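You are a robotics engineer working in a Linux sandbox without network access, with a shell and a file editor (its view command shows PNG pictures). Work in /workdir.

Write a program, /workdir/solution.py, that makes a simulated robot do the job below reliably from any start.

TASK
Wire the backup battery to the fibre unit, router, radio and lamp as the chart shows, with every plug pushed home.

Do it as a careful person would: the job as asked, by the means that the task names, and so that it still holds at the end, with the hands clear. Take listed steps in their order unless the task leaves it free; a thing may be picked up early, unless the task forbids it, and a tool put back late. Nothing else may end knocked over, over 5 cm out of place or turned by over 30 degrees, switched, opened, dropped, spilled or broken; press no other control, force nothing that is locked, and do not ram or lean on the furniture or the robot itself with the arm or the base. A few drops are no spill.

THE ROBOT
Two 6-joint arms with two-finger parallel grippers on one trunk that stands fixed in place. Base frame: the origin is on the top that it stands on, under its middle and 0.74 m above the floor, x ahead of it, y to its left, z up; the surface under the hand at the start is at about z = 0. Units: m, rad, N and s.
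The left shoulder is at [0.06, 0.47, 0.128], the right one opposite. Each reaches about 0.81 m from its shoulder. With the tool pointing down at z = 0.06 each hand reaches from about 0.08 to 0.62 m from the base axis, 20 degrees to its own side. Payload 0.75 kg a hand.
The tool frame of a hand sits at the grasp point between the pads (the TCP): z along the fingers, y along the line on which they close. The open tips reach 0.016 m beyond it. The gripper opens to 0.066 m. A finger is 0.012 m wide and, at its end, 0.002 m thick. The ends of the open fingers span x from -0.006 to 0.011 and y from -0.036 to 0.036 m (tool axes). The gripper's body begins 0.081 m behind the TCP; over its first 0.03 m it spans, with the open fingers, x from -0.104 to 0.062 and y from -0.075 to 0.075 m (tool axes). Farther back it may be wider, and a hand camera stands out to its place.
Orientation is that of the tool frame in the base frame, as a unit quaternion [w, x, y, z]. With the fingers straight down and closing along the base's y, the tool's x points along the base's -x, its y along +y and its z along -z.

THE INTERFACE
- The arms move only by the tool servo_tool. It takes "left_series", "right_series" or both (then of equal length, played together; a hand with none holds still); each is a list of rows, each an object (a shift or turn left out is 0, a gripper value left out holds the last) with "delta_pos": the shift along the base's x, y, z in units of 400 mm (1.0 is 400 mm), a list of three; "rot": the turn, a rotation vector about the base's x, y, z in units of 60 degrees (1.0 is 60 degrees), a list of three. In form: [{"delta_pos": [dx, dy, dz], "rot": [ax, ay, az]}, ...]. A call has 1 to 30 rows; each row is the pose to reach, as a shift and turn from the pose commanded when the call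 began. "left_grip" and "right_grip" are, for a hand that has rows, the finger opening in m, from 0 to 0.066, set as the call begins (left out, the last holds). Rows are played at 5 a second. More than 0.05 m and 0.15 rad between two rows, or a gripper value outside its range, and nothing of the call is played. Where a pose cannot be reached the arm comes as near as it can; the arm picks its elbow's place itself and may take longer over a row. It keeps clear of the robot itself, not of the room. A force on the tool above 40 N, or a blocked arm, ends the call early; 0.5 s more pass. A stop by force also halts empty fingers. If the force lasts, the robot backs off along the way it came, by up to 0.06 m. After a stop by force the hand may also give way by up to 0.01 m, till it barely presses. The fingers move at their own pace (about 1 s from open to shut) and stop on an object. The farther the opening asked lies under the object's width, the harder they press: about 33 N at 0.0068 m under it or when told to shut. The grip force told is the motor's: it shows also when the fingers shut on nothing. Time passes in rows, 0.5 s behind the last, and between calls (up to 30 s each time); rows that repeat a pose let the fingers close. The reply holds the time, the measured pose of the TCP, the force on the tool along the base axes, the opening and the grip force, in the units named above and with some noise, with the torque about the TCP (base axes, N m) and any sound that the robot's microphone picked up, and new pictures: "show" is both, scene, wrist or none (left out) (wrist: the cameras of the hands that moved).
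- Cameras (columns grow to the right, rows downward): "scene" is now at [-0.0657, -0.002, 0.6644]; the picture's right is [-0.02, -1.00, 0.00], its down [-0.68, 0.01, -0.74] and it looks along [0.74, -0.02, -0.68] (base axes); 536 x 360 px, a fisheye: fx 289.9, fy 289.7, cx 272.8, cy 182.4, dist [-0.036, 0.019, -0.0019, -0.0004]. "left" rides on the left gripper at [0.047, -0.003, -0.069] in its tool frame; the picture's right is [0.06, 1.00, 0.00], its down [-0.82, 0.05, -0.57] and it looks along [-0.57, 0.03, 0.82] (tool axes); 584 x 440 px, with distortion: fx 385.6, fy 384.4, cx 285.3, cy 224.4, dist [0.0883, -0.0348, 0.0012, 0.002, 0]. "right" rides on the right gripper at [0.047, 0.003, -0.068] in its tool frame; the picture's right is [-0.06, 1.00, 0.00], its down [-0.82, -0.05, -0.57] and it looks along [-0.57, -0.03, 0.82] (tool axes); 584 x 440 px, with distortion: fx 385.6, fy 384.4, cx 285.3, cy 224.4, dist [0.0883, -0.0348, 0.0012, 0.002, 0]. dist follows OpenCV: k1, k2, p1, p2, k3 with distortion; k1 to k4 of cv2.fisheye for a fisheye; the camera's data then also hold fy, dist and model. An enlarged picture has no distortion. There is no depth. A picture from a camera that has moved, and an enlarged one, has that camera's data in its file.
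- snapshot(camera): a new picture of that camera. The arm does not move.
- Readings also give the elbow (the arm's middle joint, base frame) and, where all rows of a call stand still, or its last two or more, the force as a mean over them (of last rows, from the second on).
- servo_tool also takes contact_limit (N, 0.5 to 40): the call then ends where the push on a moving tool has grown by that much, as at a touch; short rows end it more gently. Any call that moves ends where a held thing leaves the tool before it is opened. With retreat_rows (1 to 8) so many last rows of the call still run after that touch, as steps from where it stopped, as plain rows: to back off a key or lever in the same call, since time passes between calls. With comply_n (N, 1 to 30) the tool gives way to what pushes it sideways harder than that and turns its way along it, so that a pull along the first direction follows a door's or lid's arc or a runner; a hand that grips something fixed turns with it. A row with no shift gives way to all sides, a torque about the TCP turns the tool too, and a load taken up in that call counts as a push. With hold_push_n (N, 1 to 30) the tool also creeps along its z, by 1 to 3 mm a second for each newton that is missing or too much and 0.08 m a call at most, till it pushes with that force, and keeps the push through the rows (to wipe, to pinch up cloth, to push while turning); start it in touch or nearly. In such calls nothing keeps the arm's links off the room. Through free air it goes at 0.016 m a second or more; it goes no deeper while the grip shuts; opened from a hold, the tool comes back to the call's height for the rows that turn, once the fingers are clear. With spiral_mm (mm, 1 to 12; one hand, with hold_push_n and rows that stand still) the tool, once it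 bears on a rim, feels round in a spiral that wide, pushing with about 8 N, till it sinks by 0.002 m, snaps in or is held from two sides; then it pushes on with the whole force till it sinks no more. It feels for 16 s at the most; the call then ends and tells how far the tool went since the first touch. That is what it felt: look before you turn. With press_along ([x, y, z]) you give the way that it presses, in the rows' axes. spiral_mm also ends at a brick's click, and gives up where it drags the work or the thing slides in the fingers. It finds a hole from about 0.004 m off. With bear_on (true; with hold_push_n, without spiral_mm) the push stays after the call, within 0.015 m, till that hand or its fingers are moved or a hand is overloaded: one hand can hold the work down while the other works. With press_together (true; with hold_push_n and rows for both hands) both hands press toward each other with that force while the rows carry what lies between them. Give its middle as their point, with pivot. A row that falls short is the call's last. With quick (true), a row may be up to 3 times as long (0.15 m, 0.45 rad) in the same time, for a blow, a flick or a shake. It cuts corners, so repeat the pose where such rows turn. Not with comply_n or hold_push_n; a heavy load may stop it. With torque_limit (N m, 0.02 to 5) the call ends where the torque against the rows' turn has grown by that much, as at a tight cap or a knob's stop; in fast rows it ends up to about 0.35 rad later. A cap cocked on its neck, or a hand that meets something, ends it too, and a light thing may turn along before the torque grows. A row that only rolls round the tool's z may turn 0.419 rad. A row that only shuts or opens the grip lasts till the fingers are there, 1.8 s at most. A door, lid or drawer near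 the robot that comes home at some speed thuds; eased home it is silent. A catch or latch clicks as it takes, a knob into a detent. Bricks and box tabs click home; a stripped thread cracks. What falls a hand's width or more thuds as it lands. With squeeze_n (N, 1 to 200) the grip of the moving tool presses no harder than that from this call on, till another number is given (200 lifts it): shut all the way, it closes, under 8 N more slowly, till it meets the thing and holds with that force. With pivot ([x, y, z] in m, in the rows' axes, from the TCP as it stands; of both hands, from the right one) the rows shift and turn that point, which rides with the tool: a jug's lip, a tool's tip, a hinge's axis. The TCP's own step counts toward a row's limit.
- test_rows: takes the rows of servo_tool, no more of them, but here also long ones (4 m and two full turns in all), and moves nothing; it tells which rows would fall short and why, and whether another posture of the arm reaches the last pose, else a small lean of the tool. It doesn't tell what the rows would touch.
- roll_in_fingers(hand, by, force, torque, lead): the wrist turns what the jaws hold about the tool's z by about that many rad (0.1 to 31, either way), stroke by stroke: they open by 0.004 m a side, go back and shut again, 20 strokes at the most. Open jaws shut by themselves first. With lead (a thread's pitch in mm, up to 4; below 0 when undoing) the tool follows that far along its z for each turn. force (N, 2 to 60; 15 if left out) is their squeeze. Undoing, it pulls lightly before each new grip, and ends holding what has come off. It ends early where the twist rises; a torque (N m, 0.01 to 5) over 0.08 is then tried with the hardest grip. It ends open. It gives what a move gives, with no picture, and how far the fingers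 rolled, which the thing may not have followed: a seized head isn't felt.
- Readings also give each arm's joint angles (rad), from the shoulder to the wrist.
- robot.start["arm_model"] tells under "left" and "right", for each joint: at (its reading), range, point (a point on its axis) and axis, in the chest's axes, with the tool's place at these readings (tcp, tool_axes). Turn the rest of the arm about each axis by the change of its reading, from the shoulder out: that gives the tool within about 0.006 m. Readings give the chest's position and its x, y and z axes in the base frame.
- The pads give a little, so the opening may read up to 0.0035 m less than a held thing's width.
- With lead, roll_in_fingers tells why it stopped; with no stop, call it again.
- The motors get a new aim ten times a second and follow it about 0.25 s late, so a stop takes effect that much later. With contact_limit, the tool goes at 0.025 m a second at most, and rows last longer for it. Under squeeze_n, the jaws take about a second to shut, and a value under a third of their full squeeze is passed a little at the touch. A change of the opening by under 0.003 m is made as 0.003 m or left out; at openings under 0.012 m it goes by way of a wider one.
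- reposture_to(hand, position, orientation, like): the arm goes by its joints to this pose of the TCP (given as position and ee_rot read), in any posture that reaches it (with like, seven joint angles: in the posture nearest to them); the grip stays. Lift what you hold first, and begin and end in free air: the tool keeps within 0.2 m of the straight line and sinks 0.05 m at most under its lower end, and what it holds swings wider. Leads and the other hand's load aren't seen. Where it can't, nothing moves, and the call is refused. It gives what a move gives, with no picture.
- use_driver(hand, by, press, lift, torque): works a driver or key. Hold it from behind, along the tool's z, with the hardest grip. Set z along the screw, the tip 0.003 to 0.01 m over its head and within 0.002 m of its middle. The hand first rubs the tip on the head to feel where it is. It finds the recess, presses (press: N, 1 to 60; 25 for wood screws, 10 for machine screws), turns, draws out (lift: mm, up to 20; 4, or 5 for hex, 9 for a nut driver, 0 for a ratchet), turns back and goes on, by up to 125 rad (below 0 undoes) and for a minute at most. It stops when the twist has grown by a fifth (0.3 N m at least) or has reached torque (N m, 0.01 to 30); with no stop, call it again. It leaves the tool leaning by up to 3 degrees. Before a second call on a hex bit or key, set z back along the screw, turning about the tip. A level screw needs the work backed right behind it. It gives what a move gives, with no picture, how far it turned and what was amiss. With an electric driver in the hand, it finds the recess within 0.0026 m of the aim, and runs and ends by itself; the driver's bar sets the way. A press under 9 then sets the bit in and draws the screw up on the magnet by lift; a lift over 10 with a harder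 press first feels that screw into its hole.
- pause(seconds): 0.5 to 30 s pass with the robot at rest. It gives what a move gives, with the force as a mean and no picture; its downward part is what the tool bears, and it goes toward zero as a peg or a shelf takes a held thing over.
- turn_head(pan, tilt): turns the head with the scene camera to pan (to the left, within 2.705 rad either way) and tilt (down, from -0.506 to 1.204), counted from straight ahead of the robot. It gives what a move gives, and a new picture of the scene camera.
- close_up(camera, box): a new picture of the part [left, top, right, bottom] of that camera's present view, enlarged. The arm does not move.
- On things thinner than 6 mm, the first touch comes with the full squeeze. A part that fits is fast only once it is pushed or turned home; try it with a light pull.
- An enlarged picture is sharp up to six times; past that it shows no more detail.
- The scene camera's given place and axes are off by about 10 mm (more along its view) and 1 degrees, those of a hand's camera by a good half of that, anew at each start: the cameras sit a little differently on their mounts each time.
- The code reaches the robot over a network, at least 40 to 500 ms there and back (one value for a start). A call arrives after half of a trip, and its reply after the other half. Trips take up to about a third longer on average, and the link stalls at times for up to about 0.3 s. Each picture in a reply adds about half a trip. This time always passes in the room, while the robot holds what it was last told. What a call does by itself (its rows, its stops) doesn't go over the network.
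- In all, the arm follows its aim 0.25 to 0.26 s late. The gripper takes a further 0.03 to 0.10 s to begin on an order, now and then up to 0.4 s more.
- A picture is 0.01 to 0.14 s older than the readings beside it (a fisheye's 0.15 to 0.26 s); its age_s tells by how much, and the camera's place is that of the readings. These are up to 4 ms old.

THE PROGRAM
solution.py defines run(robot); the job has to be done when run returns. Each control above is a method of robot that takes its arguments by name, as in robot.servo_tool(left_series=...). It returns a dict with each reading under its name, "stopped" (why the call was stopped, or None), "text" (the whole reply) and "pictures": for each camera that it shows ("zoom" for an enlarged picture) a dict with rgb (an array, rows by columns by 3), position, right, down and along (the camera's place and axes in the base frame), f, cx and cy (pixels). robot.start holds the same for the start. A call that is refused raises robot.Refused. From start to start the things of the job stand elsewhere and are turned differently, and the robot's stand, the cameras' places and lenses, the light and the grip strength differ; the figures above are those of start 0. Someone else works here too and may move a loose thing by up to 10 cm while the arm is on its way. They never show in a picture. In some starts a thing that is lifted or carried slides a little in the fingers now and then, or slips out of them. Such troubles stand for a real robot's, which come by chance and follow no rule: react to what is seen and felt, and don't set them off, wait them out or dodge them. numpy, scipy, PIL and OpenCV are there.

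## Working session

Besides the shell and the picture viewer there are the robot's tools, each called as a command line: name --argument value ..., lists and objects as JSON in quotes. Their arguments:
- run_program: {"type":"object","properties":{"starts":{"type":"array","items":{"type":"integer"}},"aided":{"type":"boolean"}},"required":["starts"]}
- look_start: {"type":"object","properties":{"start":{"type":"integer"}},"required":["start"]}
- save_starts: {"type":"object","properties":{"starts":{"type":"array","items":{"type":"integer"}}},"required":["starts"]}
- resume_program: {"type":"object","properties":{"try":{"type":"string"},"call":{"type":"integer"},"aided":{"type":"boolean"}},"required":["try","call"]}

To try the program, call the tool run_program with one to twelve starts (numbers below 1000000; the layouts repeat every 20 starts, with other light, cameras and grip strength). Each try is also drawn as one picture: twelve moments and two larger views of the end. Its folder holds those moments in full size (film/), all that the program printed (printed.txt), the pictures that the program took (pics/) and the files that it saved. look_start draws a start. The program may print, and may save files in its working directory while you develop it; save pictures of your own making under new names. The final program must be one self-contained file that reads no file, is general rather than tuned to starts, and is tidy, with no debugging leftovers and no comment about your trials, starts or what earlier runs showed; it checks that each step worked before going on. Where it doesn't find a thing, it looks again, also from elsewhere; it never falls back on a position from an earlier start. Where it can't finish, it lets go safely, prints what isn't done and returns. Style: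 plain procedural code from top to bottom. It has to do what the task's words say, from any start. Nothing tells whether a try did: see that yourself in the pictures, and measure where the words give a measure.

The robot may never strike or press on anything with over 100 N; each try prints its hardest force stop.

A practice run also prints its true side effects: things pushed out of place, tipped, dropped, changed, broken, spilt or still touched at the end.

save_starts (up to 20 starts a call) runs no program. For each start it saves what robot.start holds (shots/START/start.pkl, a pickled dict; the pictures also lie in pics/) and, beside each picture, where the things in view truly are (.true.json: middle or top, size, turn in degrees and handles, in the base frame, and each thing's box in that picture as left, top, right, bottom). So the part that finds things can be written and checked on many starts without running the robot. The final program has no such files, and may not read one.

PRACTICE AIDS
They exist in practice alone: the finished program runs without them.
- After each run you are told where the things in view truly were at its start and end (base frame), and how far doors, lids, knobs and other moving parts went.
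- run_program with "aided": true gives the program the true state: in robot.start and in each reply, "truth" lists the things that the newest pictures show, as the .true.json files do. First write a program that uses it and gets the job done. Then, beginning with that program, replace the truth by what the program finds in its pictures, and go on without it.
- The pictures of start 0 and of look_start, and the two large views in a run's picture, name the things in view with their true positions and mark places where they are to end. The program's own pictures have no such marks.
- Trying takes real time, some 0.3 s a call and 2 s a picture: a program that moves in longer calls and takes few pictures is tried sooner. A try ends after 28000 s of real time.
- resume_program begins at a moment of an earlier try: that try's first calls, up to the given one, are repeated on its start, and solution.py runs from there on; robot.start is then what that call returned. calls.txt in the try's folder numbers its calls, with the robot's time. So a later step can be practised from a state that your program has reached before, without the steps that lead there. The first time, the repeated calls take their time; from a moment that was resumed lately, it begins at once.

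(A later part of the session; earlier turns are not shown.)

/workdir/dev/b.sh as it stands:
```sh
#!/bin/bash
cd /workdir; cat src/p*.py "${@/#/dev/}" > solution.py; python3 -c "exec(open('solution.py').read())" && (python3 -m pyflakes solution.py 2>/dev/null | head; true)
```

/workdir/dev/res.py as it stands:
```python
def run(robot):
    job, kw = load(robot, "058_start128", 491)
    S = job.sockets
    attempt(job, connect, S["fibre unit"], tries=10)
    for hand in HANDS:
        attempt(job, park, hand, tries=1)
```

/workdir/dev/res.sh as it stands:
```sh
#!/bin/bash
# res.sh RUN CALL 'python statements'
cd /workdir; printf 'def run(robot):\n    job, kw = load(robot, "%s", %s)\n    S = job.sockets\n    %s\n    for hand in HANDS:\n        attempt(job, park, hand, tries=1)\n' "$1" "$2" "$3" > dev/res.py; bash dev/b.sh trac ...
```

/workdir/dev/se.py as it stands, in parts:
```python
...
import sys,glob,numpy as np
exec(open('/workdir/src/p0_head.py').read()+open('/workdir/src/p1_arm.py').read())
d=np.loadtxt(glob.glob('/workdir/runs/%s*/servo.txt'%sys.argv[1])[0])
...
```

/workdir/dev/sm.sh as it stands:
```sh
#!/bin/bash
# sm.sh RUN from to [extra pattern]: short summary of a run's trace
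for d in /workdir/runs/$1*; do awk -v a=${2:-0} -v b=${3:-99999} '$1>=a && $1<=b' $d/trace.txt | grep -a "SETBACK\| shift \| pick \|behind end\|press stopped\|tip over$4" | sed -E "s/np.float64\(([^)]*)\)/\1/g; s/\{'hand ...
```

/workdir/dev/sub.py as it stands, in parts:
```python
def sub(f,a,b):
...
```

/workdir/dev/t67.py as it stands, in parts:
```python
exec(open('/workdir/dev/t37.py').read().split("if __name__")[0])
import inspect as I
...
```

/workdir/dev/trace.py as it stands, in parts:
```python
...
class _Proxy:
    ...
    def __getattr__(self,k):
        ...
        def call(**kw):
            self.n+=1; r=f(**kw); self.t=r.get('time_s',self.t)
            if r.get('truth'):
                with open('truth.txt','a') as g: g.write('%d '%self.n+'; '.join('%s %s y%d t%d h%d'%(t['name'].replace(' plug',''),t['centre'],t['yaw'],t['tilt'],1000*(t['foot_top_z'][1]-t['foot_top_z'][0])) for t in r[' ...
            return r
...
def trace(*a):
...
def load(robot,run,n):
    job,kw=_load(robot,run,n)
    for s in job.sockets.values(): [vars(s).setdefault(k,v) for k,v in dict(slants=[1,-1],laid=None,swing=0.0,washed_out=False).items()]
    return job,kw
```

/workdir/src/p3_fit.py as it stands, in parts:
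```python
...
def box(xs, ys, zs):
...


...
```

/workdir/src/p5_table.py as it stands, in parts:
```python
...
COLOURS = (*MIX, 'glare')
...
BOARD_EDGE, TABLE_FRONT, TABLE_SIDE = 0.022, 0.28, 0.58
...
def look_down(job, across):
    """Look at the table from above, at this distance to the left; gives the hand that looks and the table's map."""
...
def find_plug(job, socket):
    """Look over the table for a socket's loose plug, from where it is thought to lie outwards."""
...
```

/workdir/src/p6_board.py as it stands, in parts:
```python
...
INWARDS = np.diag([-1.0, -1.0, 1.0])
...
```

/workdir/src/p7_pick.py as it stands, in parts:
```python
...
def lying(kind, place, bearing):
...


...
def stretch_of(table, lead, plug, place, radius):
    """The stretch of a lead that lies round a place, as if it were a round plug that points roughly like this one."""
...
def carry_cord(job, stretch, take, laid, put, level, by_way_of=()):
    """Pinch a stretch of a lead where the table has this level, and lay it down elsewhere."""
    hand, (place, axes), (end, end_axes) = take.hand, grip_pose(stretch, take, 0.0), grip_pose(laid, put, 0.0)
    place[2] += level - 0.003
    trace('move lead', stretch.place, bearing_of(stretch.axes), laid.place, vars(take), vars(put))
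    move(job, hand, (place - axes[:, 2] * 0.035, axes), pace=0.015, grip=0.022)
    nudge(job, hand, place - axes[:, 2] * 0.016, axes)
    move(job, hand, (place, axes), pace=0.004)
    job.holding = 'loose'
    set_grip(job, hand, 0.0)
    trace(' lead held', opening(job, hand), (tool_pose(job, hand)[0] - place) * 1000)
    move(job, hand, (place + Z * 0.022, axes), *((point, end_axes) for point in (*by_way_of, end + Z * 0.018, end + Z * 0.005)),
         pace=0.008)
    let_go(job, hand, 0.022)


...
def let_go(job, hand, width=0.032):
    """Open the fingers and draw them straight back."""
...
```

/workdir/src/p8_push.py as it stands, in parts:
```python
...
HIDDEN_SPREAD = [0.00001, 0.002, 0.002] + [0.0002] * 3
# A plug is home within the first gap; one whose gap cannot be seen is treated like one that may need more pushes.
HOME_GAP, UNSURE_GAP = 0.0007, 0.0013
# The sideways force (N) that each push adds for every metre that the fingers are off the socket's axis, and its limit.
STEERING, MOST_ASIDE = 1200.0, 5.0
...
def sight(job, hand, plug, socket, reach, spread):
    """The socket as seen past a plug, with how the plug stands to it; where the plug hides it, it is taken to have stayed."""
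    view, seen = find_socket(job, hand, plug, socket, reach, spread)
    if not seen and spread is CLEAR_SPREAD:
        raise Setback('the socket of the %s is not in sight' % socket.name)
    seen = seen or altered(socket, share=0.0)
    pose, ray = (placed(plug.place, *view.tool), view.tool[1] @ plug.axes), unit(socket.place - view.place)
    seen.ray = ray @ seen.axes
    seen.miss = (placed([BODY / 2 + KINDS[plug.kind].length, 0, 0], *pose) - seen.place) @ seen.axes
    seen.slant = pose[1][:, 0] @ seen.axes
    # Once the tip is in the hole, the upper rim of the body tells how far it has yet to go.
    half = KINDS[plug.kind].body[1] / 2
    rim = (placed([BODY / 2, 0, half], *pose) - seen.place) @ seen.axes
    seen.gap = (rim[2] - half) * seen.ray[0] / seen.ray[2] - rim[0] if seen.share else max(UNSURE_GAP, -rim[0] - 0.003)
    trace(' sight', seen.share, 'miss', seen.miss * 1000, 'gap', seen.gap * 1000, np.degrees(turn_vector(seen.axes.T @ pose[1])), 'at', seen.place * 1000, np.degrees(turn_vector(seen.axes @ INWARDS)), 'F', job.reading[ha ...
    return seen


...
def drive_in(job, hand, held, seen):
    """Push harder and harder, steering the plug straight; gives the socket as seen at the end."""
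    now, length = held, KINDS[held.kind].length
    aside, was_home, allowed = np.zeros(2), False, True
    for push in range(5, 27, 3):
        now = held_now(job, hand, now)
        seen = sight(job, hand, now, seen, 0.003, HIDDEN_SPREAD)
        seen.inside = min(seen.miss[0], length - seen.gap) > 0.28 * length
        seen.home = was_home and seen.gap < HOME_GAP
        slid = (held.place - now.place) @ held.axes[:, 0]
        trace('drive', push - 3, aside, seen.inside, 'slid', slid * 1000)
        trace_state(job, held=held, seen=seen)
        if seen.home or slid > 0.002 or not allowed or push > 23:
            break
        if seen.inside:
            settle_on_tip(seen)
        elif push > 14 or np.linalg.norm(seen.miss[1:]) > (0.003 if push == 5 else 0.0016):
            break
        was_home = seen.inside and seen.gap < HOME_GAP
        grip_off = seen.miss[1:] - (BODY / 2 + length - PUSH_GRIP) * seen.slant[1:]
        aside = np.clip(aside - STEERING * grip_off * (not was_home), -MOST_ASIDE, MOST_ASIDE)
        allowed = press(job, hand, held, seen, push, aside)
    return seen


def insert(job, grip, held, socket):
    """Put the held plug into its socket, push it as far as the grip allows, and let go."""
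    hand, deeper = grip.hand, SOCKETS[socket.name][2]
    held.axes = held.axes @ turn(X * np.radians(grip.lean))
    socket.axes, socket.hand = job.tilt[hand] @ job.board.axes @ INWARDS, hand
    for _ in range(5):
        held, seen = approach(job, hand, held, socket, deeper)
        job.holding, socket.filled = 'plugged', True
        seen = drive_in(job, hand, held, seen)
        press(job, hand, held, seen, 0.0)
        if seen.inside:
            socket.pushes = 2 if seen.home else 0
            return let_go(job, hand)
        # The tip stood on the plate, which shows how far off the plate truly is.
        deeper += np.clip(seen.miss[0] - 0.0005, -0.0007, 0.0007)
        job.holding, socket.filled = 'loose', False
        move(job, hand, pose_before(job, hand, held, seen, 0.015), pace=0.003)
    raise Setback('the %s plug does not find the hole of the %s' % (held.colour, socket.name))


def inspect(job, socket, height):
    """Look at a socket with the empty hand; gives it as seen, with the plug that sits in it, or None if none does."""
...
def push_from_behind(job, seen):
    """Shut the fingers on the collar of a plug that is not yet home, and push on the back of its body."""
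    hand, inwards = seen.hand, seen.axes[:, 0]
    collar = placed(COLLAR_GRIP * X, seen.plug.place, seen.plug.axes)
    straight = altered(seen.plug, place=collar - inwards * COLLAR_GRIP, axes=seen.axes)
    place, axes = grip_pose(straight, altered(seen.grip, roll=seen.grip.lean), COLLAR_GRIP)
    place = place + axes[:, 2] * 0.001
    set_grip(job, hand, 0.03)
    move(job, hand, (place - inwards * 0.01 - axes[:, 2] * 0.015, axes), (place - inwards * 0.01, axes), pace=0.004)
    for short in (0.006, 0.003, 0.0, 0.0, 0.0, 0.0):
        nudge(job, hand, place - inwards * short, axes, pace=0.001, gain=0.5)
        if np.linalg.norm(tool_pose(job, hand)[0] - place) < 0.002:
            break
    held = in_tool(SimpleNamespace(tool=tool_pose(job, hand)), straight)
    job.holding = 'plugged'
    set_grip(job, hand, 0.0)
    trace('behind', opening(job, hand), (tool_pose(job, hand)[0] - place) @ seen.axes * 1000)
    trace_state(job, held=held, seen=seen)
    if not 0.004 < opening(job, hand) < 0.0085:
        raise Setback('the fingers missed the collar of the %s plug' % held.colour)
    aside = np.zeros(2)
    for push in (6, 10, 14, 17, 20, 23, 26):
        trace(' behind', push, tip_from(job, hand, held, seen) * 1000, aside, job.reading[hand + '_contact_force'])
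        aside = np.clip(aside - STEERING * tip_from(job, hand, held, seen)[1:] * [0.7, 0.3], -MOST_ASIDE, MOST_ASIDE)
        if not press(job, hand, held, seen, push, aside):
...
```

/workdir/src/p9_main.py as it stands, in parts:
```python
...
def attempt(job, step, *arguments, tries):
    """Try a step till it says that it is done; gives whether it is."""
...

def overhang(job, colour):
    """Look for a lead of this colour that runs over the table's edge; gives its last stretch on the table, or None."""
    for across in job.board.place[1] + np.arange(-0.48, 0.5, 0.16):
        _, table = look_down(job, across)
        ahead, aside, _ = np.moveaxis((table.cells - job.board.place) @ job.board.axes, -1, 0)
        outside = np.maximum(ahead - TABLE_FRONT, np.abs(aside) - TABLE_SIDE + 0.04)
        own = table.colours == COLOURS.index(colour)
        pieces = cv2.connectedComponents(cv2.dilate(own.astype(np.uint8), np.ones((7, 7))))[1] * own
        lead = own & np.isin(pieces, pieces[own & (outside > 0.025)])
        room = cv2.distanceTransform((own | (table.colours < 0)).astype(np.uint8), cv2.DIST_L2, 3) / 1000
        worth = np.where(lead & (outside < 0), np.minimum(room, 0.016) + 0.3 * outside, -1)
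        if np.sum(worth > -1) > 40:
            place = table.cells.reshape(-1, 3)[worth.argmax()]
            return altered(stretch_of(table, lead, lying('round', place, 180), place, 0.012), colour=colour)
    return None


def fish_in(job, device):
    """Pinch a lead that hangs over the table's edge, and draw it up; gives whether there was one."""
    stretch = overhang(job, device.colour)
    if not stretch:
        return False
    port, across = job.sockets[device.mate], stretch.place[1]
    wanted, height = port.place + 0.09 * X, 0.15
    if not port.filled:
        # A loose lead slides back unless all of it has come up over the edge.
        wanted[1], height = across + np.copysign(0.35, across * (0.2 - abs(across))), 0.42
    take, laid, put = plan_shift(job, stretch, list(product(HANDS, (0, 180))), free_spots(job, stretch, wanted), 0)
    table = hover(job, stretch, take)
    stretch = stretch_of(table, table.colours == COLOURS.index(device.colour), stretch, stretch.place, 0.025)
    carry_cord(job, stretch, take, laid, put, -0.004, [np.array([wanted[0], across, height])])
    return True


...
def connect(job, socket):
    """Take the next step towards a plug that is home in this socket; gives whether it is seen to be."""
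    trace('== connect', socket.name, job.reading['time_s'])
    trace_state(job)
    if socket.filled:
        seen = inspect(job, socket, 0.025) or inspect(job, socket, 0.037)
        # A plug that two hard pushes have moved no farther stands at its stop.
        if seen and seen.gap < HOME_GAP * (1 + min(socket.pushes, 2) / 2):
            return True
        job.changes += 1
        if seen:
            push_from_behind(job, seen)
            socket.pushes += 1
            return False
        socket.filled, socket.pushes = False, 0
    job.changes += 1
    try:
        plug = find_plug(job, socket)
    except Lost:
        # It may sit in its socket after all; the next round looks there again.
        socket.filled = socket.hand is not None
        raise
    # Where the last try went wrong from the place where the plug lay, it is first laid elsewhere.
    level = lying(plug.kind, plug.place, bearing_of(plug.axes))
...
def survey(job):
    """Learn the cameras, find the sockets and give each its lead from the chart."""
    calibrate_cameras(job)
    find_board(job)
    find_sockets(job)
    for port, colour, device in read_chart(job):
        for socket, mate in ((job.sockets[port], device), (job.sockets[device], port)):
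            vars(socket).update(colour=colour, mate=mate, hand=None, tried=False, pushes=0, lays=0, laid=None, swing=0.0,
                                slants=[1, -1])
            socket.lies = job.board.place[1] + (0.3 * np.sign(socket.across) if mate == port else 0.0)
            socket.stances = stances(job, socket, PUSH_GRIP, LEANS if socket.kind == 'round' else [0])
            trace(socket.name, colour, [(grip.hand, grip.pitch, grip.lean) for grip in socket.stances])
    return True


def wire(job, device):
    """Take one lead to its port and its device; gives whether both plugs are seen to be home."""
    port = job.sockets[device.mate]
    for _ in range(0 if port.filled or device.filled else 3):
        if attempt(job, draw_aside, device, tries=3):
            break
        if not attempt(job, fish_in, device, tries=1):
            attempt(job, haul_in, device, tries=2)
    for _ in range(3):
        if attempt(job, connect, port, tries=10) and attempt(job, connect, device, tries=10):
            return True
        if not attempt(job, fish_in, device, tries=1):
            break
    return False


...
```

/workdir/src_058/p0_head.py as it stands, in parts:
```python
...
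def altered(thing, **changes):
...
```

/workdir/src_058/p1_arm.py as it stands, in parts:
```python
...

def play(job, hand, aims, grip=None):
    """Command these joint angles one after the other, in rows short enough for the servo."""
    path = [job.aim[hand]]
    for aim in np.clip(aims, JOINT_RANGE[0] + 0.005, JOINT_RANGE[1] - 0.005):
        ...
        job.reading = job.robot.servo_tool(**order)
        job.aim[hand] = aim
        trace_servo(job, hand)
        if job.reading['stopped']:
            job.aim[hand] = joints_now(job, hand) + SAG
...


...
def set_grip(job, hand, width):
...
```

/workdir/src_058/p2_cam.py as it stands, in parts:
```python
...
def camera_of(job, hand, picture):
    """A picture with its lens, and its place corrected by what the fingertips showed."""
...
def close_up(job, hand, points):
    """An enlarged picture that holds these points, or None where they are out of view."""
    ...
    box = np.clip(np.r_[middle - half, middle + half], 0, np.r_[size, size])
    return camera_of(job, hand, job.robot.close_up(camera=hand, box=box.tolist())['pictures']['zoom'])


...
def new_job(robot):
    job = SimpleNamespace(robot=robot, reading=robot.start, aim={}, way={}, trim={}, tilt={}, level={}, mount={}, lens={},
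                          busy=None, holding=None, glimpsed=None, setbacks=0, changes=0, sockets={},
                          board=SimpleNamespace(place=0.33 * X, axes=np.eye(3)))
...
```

View /workdir/view/m.png

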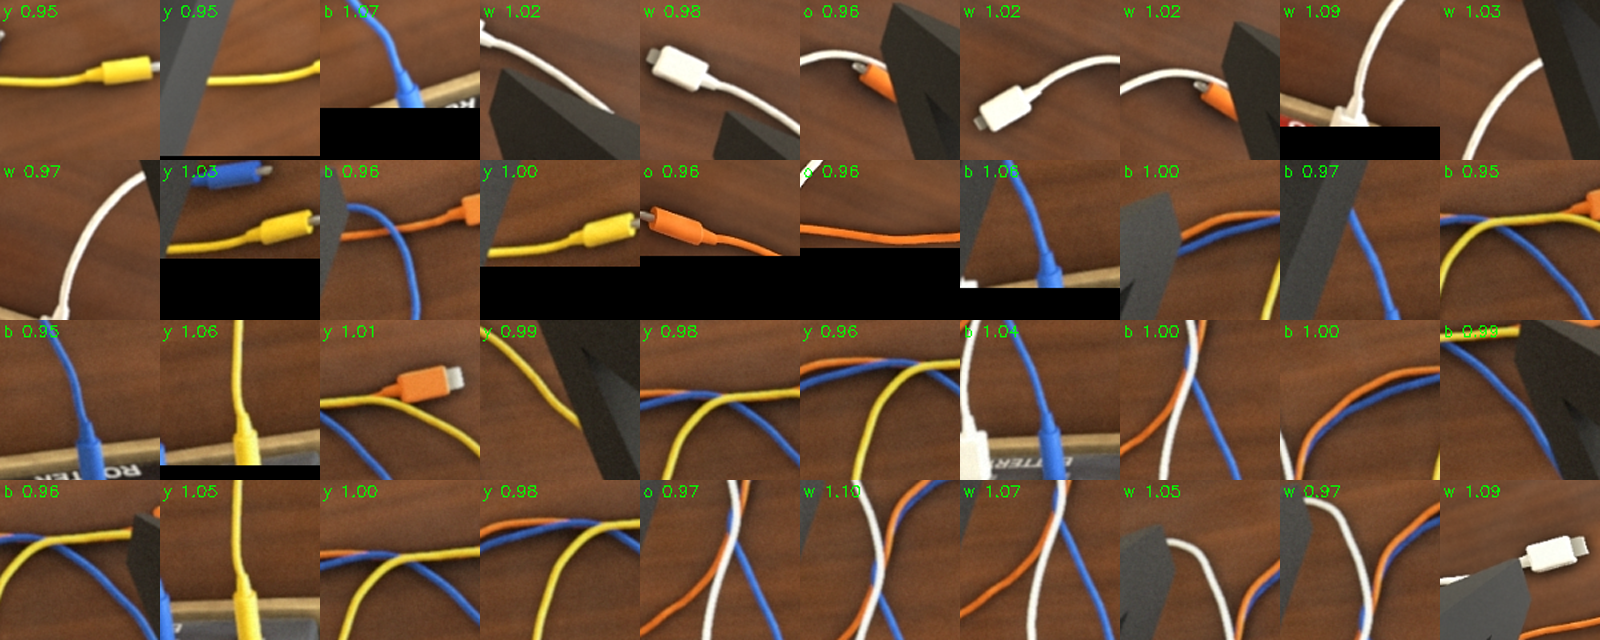

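```bash
cd /workdir && cat > /tmp/e6.py <<'EOF'
import sys; sys.path.insert(0,'/workdir/dev')
from sub import sub
# snap
sub('p1_arm.py', """        job.aim[hand] = aim
        trace_servo""", """        job.aim[hand] = aim
        listen(job, job.reading)
        trace_servo""")
sub('p1_arm.py', """def play(job, hand, aims, grip=None):""", """def listen(job, reply):
    \"\"\"Note the snap that a plug makes as it goes home.\"\"\"
    job.snapped = job.snapped or 'snap' in str(reply.get('heard'))


def play(job, hand, aims, grip=None):""")
sub('p2_cam.py', """    return camera_of(job, hand, job.robot.close_up(camera=hand, box=box.tolist())['pictures']['zoom'])
""", """    reply = job.robot.close_up(camera=hand, box=box.tolist())
    listen(job, reply)
    return camera_of(job, hand, reply['pictures']['zoom'])
""")
sub('p2_cam.py', "glimpsed=None, setbacks=0,", "glimpsed=None, snapped=False, setbacks=0,")
sub('p8_push.py', """# A plug is home within the first gap; one whose gap cannot be seen is treated like one that may need more pushes.
HOME_GAP, UNSURE_GAP = 0.0007, 0.0013
""", """# A plug looks home within the first gap. Within the second it may be, if it was heard to snap in or goes no farther.
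HOME_GAP, DOUBTFUL_GAP = 0.0007, 0.0014
""")
sub('p8_push.py', "if seen.share else max(UNSURE_GAP, -rim[0] - 0.003)\n", "if seen.share else max(0.9 * DOUBTFUL_GAP, -rim[0] - 0.003)\n")
sub('p8_push.py', """    aside, was_home, allowed = np.zeros(2), False, True
""", """    aside, was_home, allowed, job.snapped = np.zeros(2), False, True, False
""")
sub('p8_push.py', """        seen.home = was_home and seen.gap < HOME_GAP
""", """        looks_home = seen.inside and seen.gap < (DOUBTFUL_GAP if job.snapped else HOME_GAP)
        seen.home = was_home and looks_home
""")
sub('p8_push.py', "        was_home = seen.inside and seen.gap < HOME_GAP\n", "        was_home = looks_home\n")
sub('p8_push.py', """        if seen.inside:
            socket.pushes = 2 if seen.home else 0
""", """        if seen.inside or job.snapped:
            socket.leeway = DOUBTFUL_GAP if seen.home or job.snapped else HOME_GAP
""")
sub('p8_push.py', "    place = place + axes[:, 2] * 0.001\n", "    place = place + axes[:, 2] * 0.004\n")
sub('p8_push.py', """    job.holding = 'plugged'
    set_grip(job, hand, 0.0)
""", """    job.holding, job.snapped = 'plugged', False
    set_grip(job, hand, 0.0)
""")
sub('p9_main.py', """        # A plug that two hard pushes have moved no farther stands at its stop.
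        if seen and seen.gap < HOME_GAP * (1 + min(socket.pushes, 2) / 2):
            return True
""", """        if seen and seen.gap < socket.leeway:
            return True
""")
sub('p9_main.py', """            socket.pushes += 1
            return False
        socket.filled, socket.pushes = False, 0
""", """            if job.snapped:
                socket.leeway = DOUBTFUL_GAP
            elif seen.gap < DOUBTFUL_GAP:
                socket.leeway = min(socket.leeway + HOME_GAP / 2, DOUBTFUL_GAP)
            return False
        socket.filled = False
""")
sub('p9_main.py', "tried=False, pushes=0, lays=0,", "tried=False, leeway=HOME_GAP, lays=0,")
# stir
s=open('/workdir/src/p9_main.py').read()
a=s.index('def overhang('); b=s.index("    port, across = job.sockets[device.mate], stretch.place[1]")
s=s[:a]+'''def far_stretch(job, colour, anywhere):
    """A lead's last stretch before it runs over the table's edge; else None, or if any will do, its outermost stretch."""
    best = (0.0 if anywhere else 0.5, None)
    for across in job.board.place[1] + np.arange(-0.48, 0.5, 0.16):
        _, table = look_down(job, across)
        ahead, aside, _ = np.moveaxis((table.cells - job.board.place) @ job.board.axes, -1, 0)
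        outside = np.maximum(ahead - TABLE_FRONT, np.abs(aside) - TABLE_SIDE + 0.04)
        own = table.colours == COLOURS.index(colour)
        pieces = cv2.connectedComponents(cv2.dilate(own.astype(np.uint8), np.ones((7, 7))))[1] * own
        on_table = own & (outside < 0) & (ahead > 0.06)
        lead = on_table & (np.bincount(pieces[on_table], minlength=pieces.max() + 1)[pieces] > 100)
        hangs = np.isin(pieces, pieces[own & (outside > 0.025)])
        room = cv2.distanceTransform((own | (table.colours < 0)).astype(np.uint8), cv2.DIST_L2, 3) / 1000
        worth = lead * (np.minimum(room, 0.016) + np.where(hangs, 1 + 0.3 * outside, 0.1 * np.hypot(ahead, aside)))
        if worth.max() > best[0]:
            place = table.cells.reshape(-1, 3)[worth.argmax()]
            best = (worth.max(), altered(stretch_of(table, lead, lying('round', place, 180), place, 0.012), colour=colour))
    return best[1]


def fish_in(job, device, anywhere):
    """Pinch a lead and draw it in, to bring a plug up over the table's edge or out of hiding; gives whether it could."""
    stretch = far_stretch(job, device.colour, anywhere)
    if not stretch:
        return False
'''+s[b:]
s=s.replace("""        if not attempt(job, fish_in, device, tries=1):
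            attempt(job, haul_in""","""        if not attempt(job, fish_in, device, False, tries=1):
            attempt(job, haul_in""")
s=s.replace("""        if not attempt(job, fish_in, device, tries=1):
            break""","""        if not attempt(job, fish_in, device, not device.filled or device.missed > 1, tries=1):
            break""")
open('/workdir/src/p9_main.py','w').write(s)
EOF
python3 /tmp/e6.py; sed -n '/^def connect/,/^def survey/p' src/p9_main.py
```

```text
def connect(job, socket):
    """Take the next step towards a plug that is home in this socket; gives whether it is seen to be."""
    trace('== connect', socket.name, job.reading['time_s'])
    trace_state(job)
    if socket.filled:
        seen = inspect(job, socket, 0.025) or inspect(job, socket, 0.037)
        if seen and seen.gap < socket.leeway:
            return True
        job.changes += 1
        if seen:
            push_from_behind(job, seen)
            if job.snapped:
                socket.leeway = DOUBTFUL_GAP
            elif seen.gap < DOUBTFUL_GAP:
                socket.leeway = min(socket.leeway + HOME_GAP / 2, DOUBTFUL_GAP)
            return False
        socket.filled = False
    job.changes += 1
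    try:
        plug = find_plug(job, socket)
    except Lost:
        # It may sit in its socket after all; the next round looks there again.
        socket.filled = socket.hand is not None
        raise
    # Where the last try went wrong from the place where the plug lay, it is first laid elsewhere.
    level = lying(plug.kind, plug.place, bearing_of(plug.axes))
    grip = None if socket.tried or on_edge(plug) else pushing_grip(job, level, socket, 0.008)
    socket.lies = plug.place[1]
    if grip:
        socket.tried = True
        held = held_now(job, grip.hand, pick_up(job, plug, grip, [PUSH_GRIP], firmly=True))
        socket.lies, socket.laid = socket.place[1], None
        insert(job, grip, held, socket)
    else:
        lay_ready(job, plug, socket)
    return False


def survey(job):
```

```bash
cd /workdir && cat > /tmp/e7.py <<'EOF'
import sys; sys.path.insert(0,'/workdir/dev')
from sub import sub
s=open('/workdir/src/p9_main.py').read()
a=s.index("    if socket.filled:\n        seen = inspect("); b=s.index("    # Where the last try went wrong")
s=s[:a]+'''    seen = socket.hand and (inspect(job, socket, 0.025) or inspect(job, socket, 0.037))
    socket.filled = bool(seen)
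    if seen and seen.gap < socket.leeway:
        return True
    job.changes += 1
    if seen:
        push_from_behind(job, seen)
        if job.snapped:
            socket.leeway = DOUBTFUL_GAP
        elif seen.gap < DOUBTFUL_GAP:
            socket.leeway = min(socket.leeway + HOME_GAP / 2, DOUBTFUL_GAP)
        return False
    plug = find_plug(job, socket)
'''+s[b:]
s=s.replace("not device.filled or device.missed > 1","not device.hand")
open('/workdir/src/p9_main.py','w').write(s)
sub('p8_push.py', "    socket.axes, socket.hand = job.tilt[hand] @ job.board.axes @ INWARDS, hand\n", "    socket.axes = job.tilt[hand] @ job.board.axes @ INWARDS\n")
sub('p8_push.py', "        job.holding, socket.filled = 'plugged', True\n", "        job.holding, socket.hand, socket.leeway = 'plugged', hand, HOME_GAP\n")
sub('p8_push.py', """        if seen.inside or job.snapped:
            socket.leeway = DOUBTFUL_GAP if seen.home or job.snapped else HOME_GAP
            return let_go(job, hand)
""", """        if seen.home or job.snapped:
            socket.leeway = DOUBTFUL_GAP
        if seen.inside or job.snapped:
            return let_go(job, hand)
""")
sub('p8_push.py', "        job.holding, socket.filled = 'loose', False\n", "        job.holding = 'loose'\n")
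EOF
python3 /tmp/e7.py; python3 - <<'EOF'
s=open('/workdir/dev/trace.py').read()
s=s.replace("washed_out=False)","leeway=0.0014)").replace("    return job,kw\n","    job.snapped=False\n    return job,kw\n") if s.endswith('\n') else s.replace("washed_out=False)","leeway=0.0014)").replace("    return job,kw","    job.snapped=False\n    return job,kw\n")
s=s.replace("            if r.get('truth'):","            if r.get('heard'): trace('HEARD',k,r['heard'])\n            if r.get('truth'):")
open('/workdir/dev/trace.py','w').write(s)
EOF
tail -8 dev/trace.py; grep -n "filled\|\.hand\b" src/p[5-9]*.py | grep -v "grip.hand\|take.hand" | cut -c1-170; ls runs/064_start142/job_{45,69,70}*.pkl runs/064_start143/job_47*.pkl runs/064_start145/job_81*.pkl; grep -a "== connect" runs/064_start14[23]/trace.txt | grep USB | head -20
```

```text
    return _attempt(job,step,*a,tries=tries)
LIMIT=2600
_load=load
def load(robot,run,n):
    job,kw=_load(robot,run,n)
    for s in job.sockets.values(): [vars(s).setdefault(k,v) for k,v in dict(slants=[1,-1],laid=None,swing=0.0,leeway=0.0014).items()]
    job.snapped=False
    return job,kw
src/p5_table.py:35:    for socket in [socket for socket in job.sockets.values() if socket.filled]:
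src/p5_table.py:183:            elif plug and (mate.filled or abs(plug.place[1] - socket.lies) < abs(plug.place[1] - mate.lies)):
src/p6_board.py:95:        socket = SimpleNamespace(name=name, kind=kind, axes=job.board.axes @ INWARDS, across=across, filled=False,
src/p7_pick.py:39:    points = [socket.place + X * ahead for socket in job.sockets.values() if socket.filled for ahead in (0.012, 0.025, 0.038)]
src/p7_pick.py:166:    taken = [plug.colour] + [socket.colour for socket in job.sockets.values() if socket.filled]
src/p7_pick.py:402:    grip, laid, put = plan_shift(job, plug, [(tipping[0].hand, tipping[0].facing)] if tipping else holds, spots, turn_by)
src/p8_push.py:154:        job.holding, socket.hand, socket.leeway = 'plugged', hand, HOME_GAP
src/p8_push.py:170:    hand, kind, colour = socket.hand, socket.kind, socket.colour
src/p8_push.py:202:    hand, inwards = seen.hand, seen.axes[:, 0]
src/p9_main.py:97:    side = SIDE[socket.stances[0].hand]
src/p9_main.py:118:    far = [0.2, 0.6 * side, 0.125] if SIDE[port.stances[0].hand] == side else [0.2, 0.54 * side, 0.085]
src/p9_main.py:159:    if not port.filled:
src/p9_main.py:181:    seen = socket.hand and (inspect(job, socket, 0.025) or inspect(job, socket, 0.037))
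src/p9_main.py:182:    socket.filled = bool(seen)
src/p9_main.py:226:    for _ in range(0 if port.filled or device.filled else 3):
src/p9_main.py:234:        if not attempt(job, fish_in, device, not device.hand, tries=1):
runs/064_start142/job_450.pkl
runs/064_start142/job_453.pkl
runs/064_start142/job_457.pkl
runs/064_start142/job_692.pkl
runs/064_start142/job_695.pkl
runs/064_start142/job_698.pkl
runs/064_start142/job_702.pkl
runs/064_start143/job_470.pkl
runs/064_start143/job_473.pkl
runs/064_start143/job_477.pkl
runs/064_start145/job_814.pkl
runs/064_start142/trace.txt:379 642 == connect USB A 641.5
runs/064_start142/trace.txt:407 710 == connect USB A 709.5
runs/064_start142/trace.txt:457 775 == connect USB A 775.4
runs/064_start142/trace.txt:470 799 == connect USB A 798.6
runs/064_start142/trace.txt:487 829 == connect USB A 828.6
runs/064_start142/trace.txt:597 1021 == connect USB B 1021
runs/064_start142/trace.txt:625 1072 == connect USB B 1072
runs/064_start142/trace.txt:648 1117 == connect USB B 1117
runs/064_start142/trace.txt:702 1188 == connect USB B 1188
runs/064_start142/trace.txt:715 1211 == connect USB B 1211
runs/064_start142/trace.txt:728 1233 == connect USB B 1233
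runs/064_start142/trace.txt:744 1260 == connect USB B 1260
runs/064_start142/trace.txt:837 1399 == connect USB A 1399
runs/064_start142/trace.txt:850 1424 == connect USB A 1424
runs/064_start142/trace.txt:867 1454 == connect USB A 1454
runs/064_start142/trace.txt:877 1473 == connect USB B 1473
runs/064_start142/trace.txt:899 1506 == connect USB A 1506
runs/064_start142/trace.txt:909 1526 == connect USB B 1526
runs/064_start143/trace.txt:400 606 == connect USB A 606.4
runs/064_start143/trace.txt:424 656 == connect USB A 655.9
```

```bash
cd /workdir && python3 - <<'EOF'
import sys; sys.path.insert(0,'/workdir/dev')
from sub import sub
sub('p8_push.py', "        job.holding, socket.hand, socket.leeway = 'plugged', hand, HOME_GAP\n", "        job.holding = 'plugged'\n        socket.filled, socket.hand, socket.leeway = True, hand, HOME_GAP\n")
EOF
bash dev/res.sh 064_start142 702 'S["USB B"].leeway=S["USB A"].leeway=0.0007; attempt(job, connect, S["USB B"], tries=5); S["USB A"].leeway=-1; attempt(job, connect, S["USB A"], tries=2)'
```

```text
(no output)
```

resume_program --try "064_start142" --call 702 --aided true

```text
start 142: the program ran to its end; ended at 1305 s after 63 calls; force stops 1, the hardest at 40 N; side effects: none; picture: runs/065_start142/film.png
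truly, at the start (base frame, m): yellow lead middle [0.389, -0.006, 0.003]; yellow round plug middle [0.445, 0.232, 0.006], turned -14.0 degrees; yellow round plug middle [0.351, -0.249, 0.006], turned 171.0 degrees; blue lead middle [0.4, 0.02, 0.004]; blue round plug middle [0.356, 0.257, 0.006], turned 7.0 degrees; blue round plug middle [0.385, -0.208, 0.006], turned 152.0 degrees; white lead middle [0.56, -0.055, 0.003]; white flat plug middle [0.547, -0.301, 0.005], turned 177.0 degrees; white small flat plug middle [0.573, 0.189, 0.005], turned -3.0 degrees; orange lead middle [0.471, -0.139, 0.003]; orange flat plug middle [0.496, -0.379, 0.005], turned 180.0 degrees; orange round plug middle [0.478, 0.097, 0.006], turned -14.0 degrees
truly, at the end (base frame, m): yellow lead middle [0.436, -0.267, 0.017]; yellow round plug middle [0.33, -0.146, 0.042], turned 88.0 degrees; yellow round plug middle [0.329, -0.42, 0.042], turned 90.0 degrees; blue lead middle [0.444, -0.156, 0.017]; blue round plug middle [0.329, -0.095, 0.042], turned 90.0 degrees; blue round plug middle [0.329, -0.275, 0.042], turned 90.0 degrees; white lead middle [0.451, 0.029, 0.018]; white flat plug middle [0.331, -0.047, 0.043], turned 86.0 degrees; white small flat plug middle [0.331, 0.131, 0.042], turned 92.0 degrees; orange lead middle [0.435, 0.175, 0.011]; orange round plug middle [0.419, 0.412, 0.006], turned 20.0 degrees
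```

```bash
cd /workdir && grep -a "behind [0e]\|HEARD\|sight\|SETB\|press" runs/065_start142/trace.txt | cut -c1-100; bash dev/res.sh 064_start145 814 'attempt(job, fish_in, S["fibre unit"], True, tries=1); wire(job, S["fibre unit"]); [attempt(job, connect, S[n], tries=3) for n in ("12 V","router","USB A")]'
```

```text
705 1191  sight 0.7173 miss [1.876 -0.4204 1.344] gap 4.067 [0.067 4.625 1.795] at [316.1 5.633 56.5
711 1204 behind 0.006 [-0.2991 0.1618 0.6563]
714 1209 HEARD servo_tool snap
715 1211 press stopped 17 stopped in row 3 (left hand): the arm was blocked; the commanded pose 
715 1211  behind end [8.576 -1.452 -0.4455] [2.8 -3.4 0.8]
722 1219  sight 0.6571 miss [7.166 -0.1793 1.398] gap 0.5389 [-0.004 -1.803 0.013] at [316.1 5.677 5
729 1236  sight 0.6744 miss [11.59 -0.7735 -1.589] gap 1.082 [0.1223 -4.004 -3.429] at [320.6 -53.42
735 1250 behind 0.006 [0.9353 -1.885 1.669]
739 1256 press stopped 17 stopped in row 4 (right hand): the arm was blocked; the commanded pose
739 1256  behind end [10.25 0.3961 1.079] [4.9 6.2 0.7]
746 1266  sight 0.6946 miss [11.74 -0.772 -1.637] gap -0.1932 [0.006 -0.1186 -2.686] at [320.6 -53.2
752 1279 behind 0.006 [0.082 -1.009 0.6324]
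756 1286 press stopped 17 stopped in row 5 (right hand): the arm was blocked; the commanded pose
756 1286  behind end [9.971 -0.3694 1.693] [4.9 6.7 0.2]
```

resume_program --try "064_start145" --call 814 --aided true

```text
start 145: the program ran to its end; ended at 1690 s after 250 calls; force stops 2, the hardest at 40 N; side effects: none; picture: runs/066_start145/film.png
truly, at the start (base frame, m): yellow lead middle [0.406, -0.082, 0.003]; yellow round plug middle [0.427, 0.163, 0.006], turned -6.0 degrees; yellow round plug middle [0.379, -0.325, 0.006], turned 175.0 degrees; blue lead middle [0.394, -0.098, 0.003]; blue round plug middle [0.44, -0.325, 0.006], turned 173.0 degrees; white lead middle [0.485, 0.011, 0.003]; white flat plug middle [0.498, -0.235, 0.005], turned -177.0 degrees; white small flat plug middle [0.471, 0.254, 0.005], turned 3.0 degrees; orange lead middle [0.36, 0.006, 0.003]; orange flat plug middle [0.332, -0.239, 0.005], turned 176.0 degrees; orange round plug middle [0.361, 0.251, 0.006], turned 10.0 degrees
truly, at the end (base frame, m): yellow lead middle [0.374, -0.259, 0.052]; yellow round plug middle [0.329, -0.42, 0.042], turned 90.0 degrees; blue lead middle [0.416, -0.177, 0.027]; white lead middle [0.397, -0.04, 0.034]; white flat plug middle [0.33, -0.046, 0.042], turned 86.0 degrees; orange lead middle [0.439, 0.129, 0.019]
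Setback: the yellow plug is not between the fingers
Setback: the fingers missed the yellow plug
Setback: the fingers missed the yellow plug
```

```bash
cd /workdir && bash dev/sm.sh 066_start145 0 3000 "\|== conn\|HEARD\|lead"
```

```text
840 move lead [0.503 -0.156 0.006] -136.9 [0.473 -0.122 0.006] r f0 p0 r0 {'hand': 'right', 'facing': 0, 'pitch': 0, 'roll': 
844  lead held 0.003 [-5.297 7.986 7.5]
850 == connect 9 V 1380
854 == connect fibre unit 1385
857 recognise yellow round 1.431 0.945 lead 1.431 [0.418 -0.115 0.009] bearing 73.5 tilt [-13.24 -3.797] 0.006 0
861 recognise yellow round 1.203 0.985 lead 1.203 [0.416 -0.099 0.009] bearing 75.75 tilt [-11.91 -1.533] 0.006 0
861 pick yellow round r f180 p18 r-10 [0.416 -0.099 0.009] 75.75 -0.005 [3 1] [3 0] 
863 recognise yellow round 1.203 0.983 lead 1.203 [0.417 -0.097 0.007] bearing 75.38 tilt [-9.566 2.994] 0.006 0
896 SETBACK the yellow plug is not between the fingers
899 == connect fibre unit 1449
904 HEARD servo_tool thud
906 recognise yellow round 1.519 0.894 lead 1.519 [0.418 -0.345 0.005] bearing -137.6 tilt [-0.120 1.844] 0.006 0
908 shift [0.418 -0.345 0.005] -137.6 to [0.428 -0.427 0.006] 130 r f0 p0 r0
911 recognise yellow round 1.487 0.870 lead 1.487 [0.425 -0.325 0.007] bearing -135.1 tilt [-0.629 0.530] 0.006 0
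911 pick yellow round r f0 p0 r0 [0.425 -0.325 0.007] -135.1 0.008 [0 0] [0 0] 
913 recognise yellow round 1.468 0.864 lead 1.468 [0.430 -0.321 0.008] bearing -135.5 tilt [0.256 0.355] 0.006 0
917 SETBACK the fingers missed the yellow plug
920 == connect fibre unit 1479
928 recognise yellow round 1.498 0.928 lead 1.498 [0.452 -0.339 0.011] bearing -116.2 tilt [2.311 -2.687] 0.006 0
930 shift [0.452 -0.339 0.011] -116.2 to [0.428 -0.427 0.006] 160 r f0 p0 r0
933 recognise yellow round 1.467 0.845 lead 1.467 [0.452 -0.323 0.009] bearing -114.7 tilt [-0.739 -1.074] 0.006 0
933 pick yellow round r f0 p0 r0 [0.452 -0.323 0.009] -114.7 -0.009 [1 2] [1 2] 
935 recognise yellow round 1.473 0.859 lead 1.473 [0.455 -0.322 0.009] bearing -114.6 tilt [-1.058 0.522] 0.006 0
947 == connect fibre unit 1529
955 recognise yellow round 1.457 0.908 lead 1.457 [0.417 -0.442 0.015] bearing 159.3 tilt [-5.873 3.565] 0.006 0
958 recognise yellow round 0.799 0.810 lead 0.799 [0.427 -0.430 0.025] bearing 158.2 tilt [-20.3 3.654] 0.014 -14
959 recognise yellow round 1.154 0.935 lead 1.154 [0.420 -0.426 0.013] bearing 160.2 tilt [-9.036 -1.069] 0.014 14
959 pick yellow round r f180 p18 r0 [0.420 -0.426 0.013] 160.2 -0.005 [0 0] [0 0] 
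961 recognise yellow round 0.951 0.875 lead 0.951 [0.425 -0.425 0.018] bearing 160.5 tilt [-15.94 4.716] 0.014 -14
965 SETBACK the fingers missed the yellow plug
969 == connect fibre unit 1566
976 recognise yellow round 1.534 0.945 lead 1.534 [0.415 -0.441 0.009] bearing 164.8 tilt [-1.427 -1.796] 0.006 0
978 shift [0.415 -0.441 0.009] 164.8 to [0.428 -0.397 0.006] 140.2 r f180 p0 r0
981 recognise yellow round 1.434 0.873 lead 1.434 [0.419 -0.423 0.010] bearing 166.8 tilt [-3.73 -5.655] 0.006 0
981 pick yellow round r f180 p0 r0 [0.419 -0.423 0.010] 166.8 0.004 [0 3] [0 3] 
983 recognise yellow round 1.15 0.925 lead 1.15 [0.421 -0.420 0.010] bearing 166.9 tilt [-5.649 -1.341] 0.006 0
994 == connect fibre unit 1607
1001 recognise yellow round 1.59 0.997 lead 1.59 [0.447 -0.424 0.011] bearing -174.7 tilt [1.765 1.009] 0.006 0
1004 recognise yellow round 1.239 0.993 lead 1.239 [0.449 -0.407 0.009] bearing -173.1 tilt [1.246 -2.573] 0.006 0
1004 pick yellow round r f180 p12 r-10 [0.449 -0.407 0.009] -173.1 -0.005 [0 0] [0 0] 
1006 recognise yellow round 1.237 0.978 lead 1.237 [0.451 -0.406 0.009] bearing -172.8 tilt [0.610 1.19] 0.006 0
1038 HEARD servo_tool snap
1047 == connect fibre unit 1667
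1050 == connect 12 V 1668
1053 == connect router 1672
1056 == connect USB A 1675
```

```bash
cd /workdir && rm -rf src_066 && cp -r src src_066 && bash dev/b.sh trace.py; df -h /workdir | tail -1
```

```text
/dev/vda        252G   13G   69G  16% /
```

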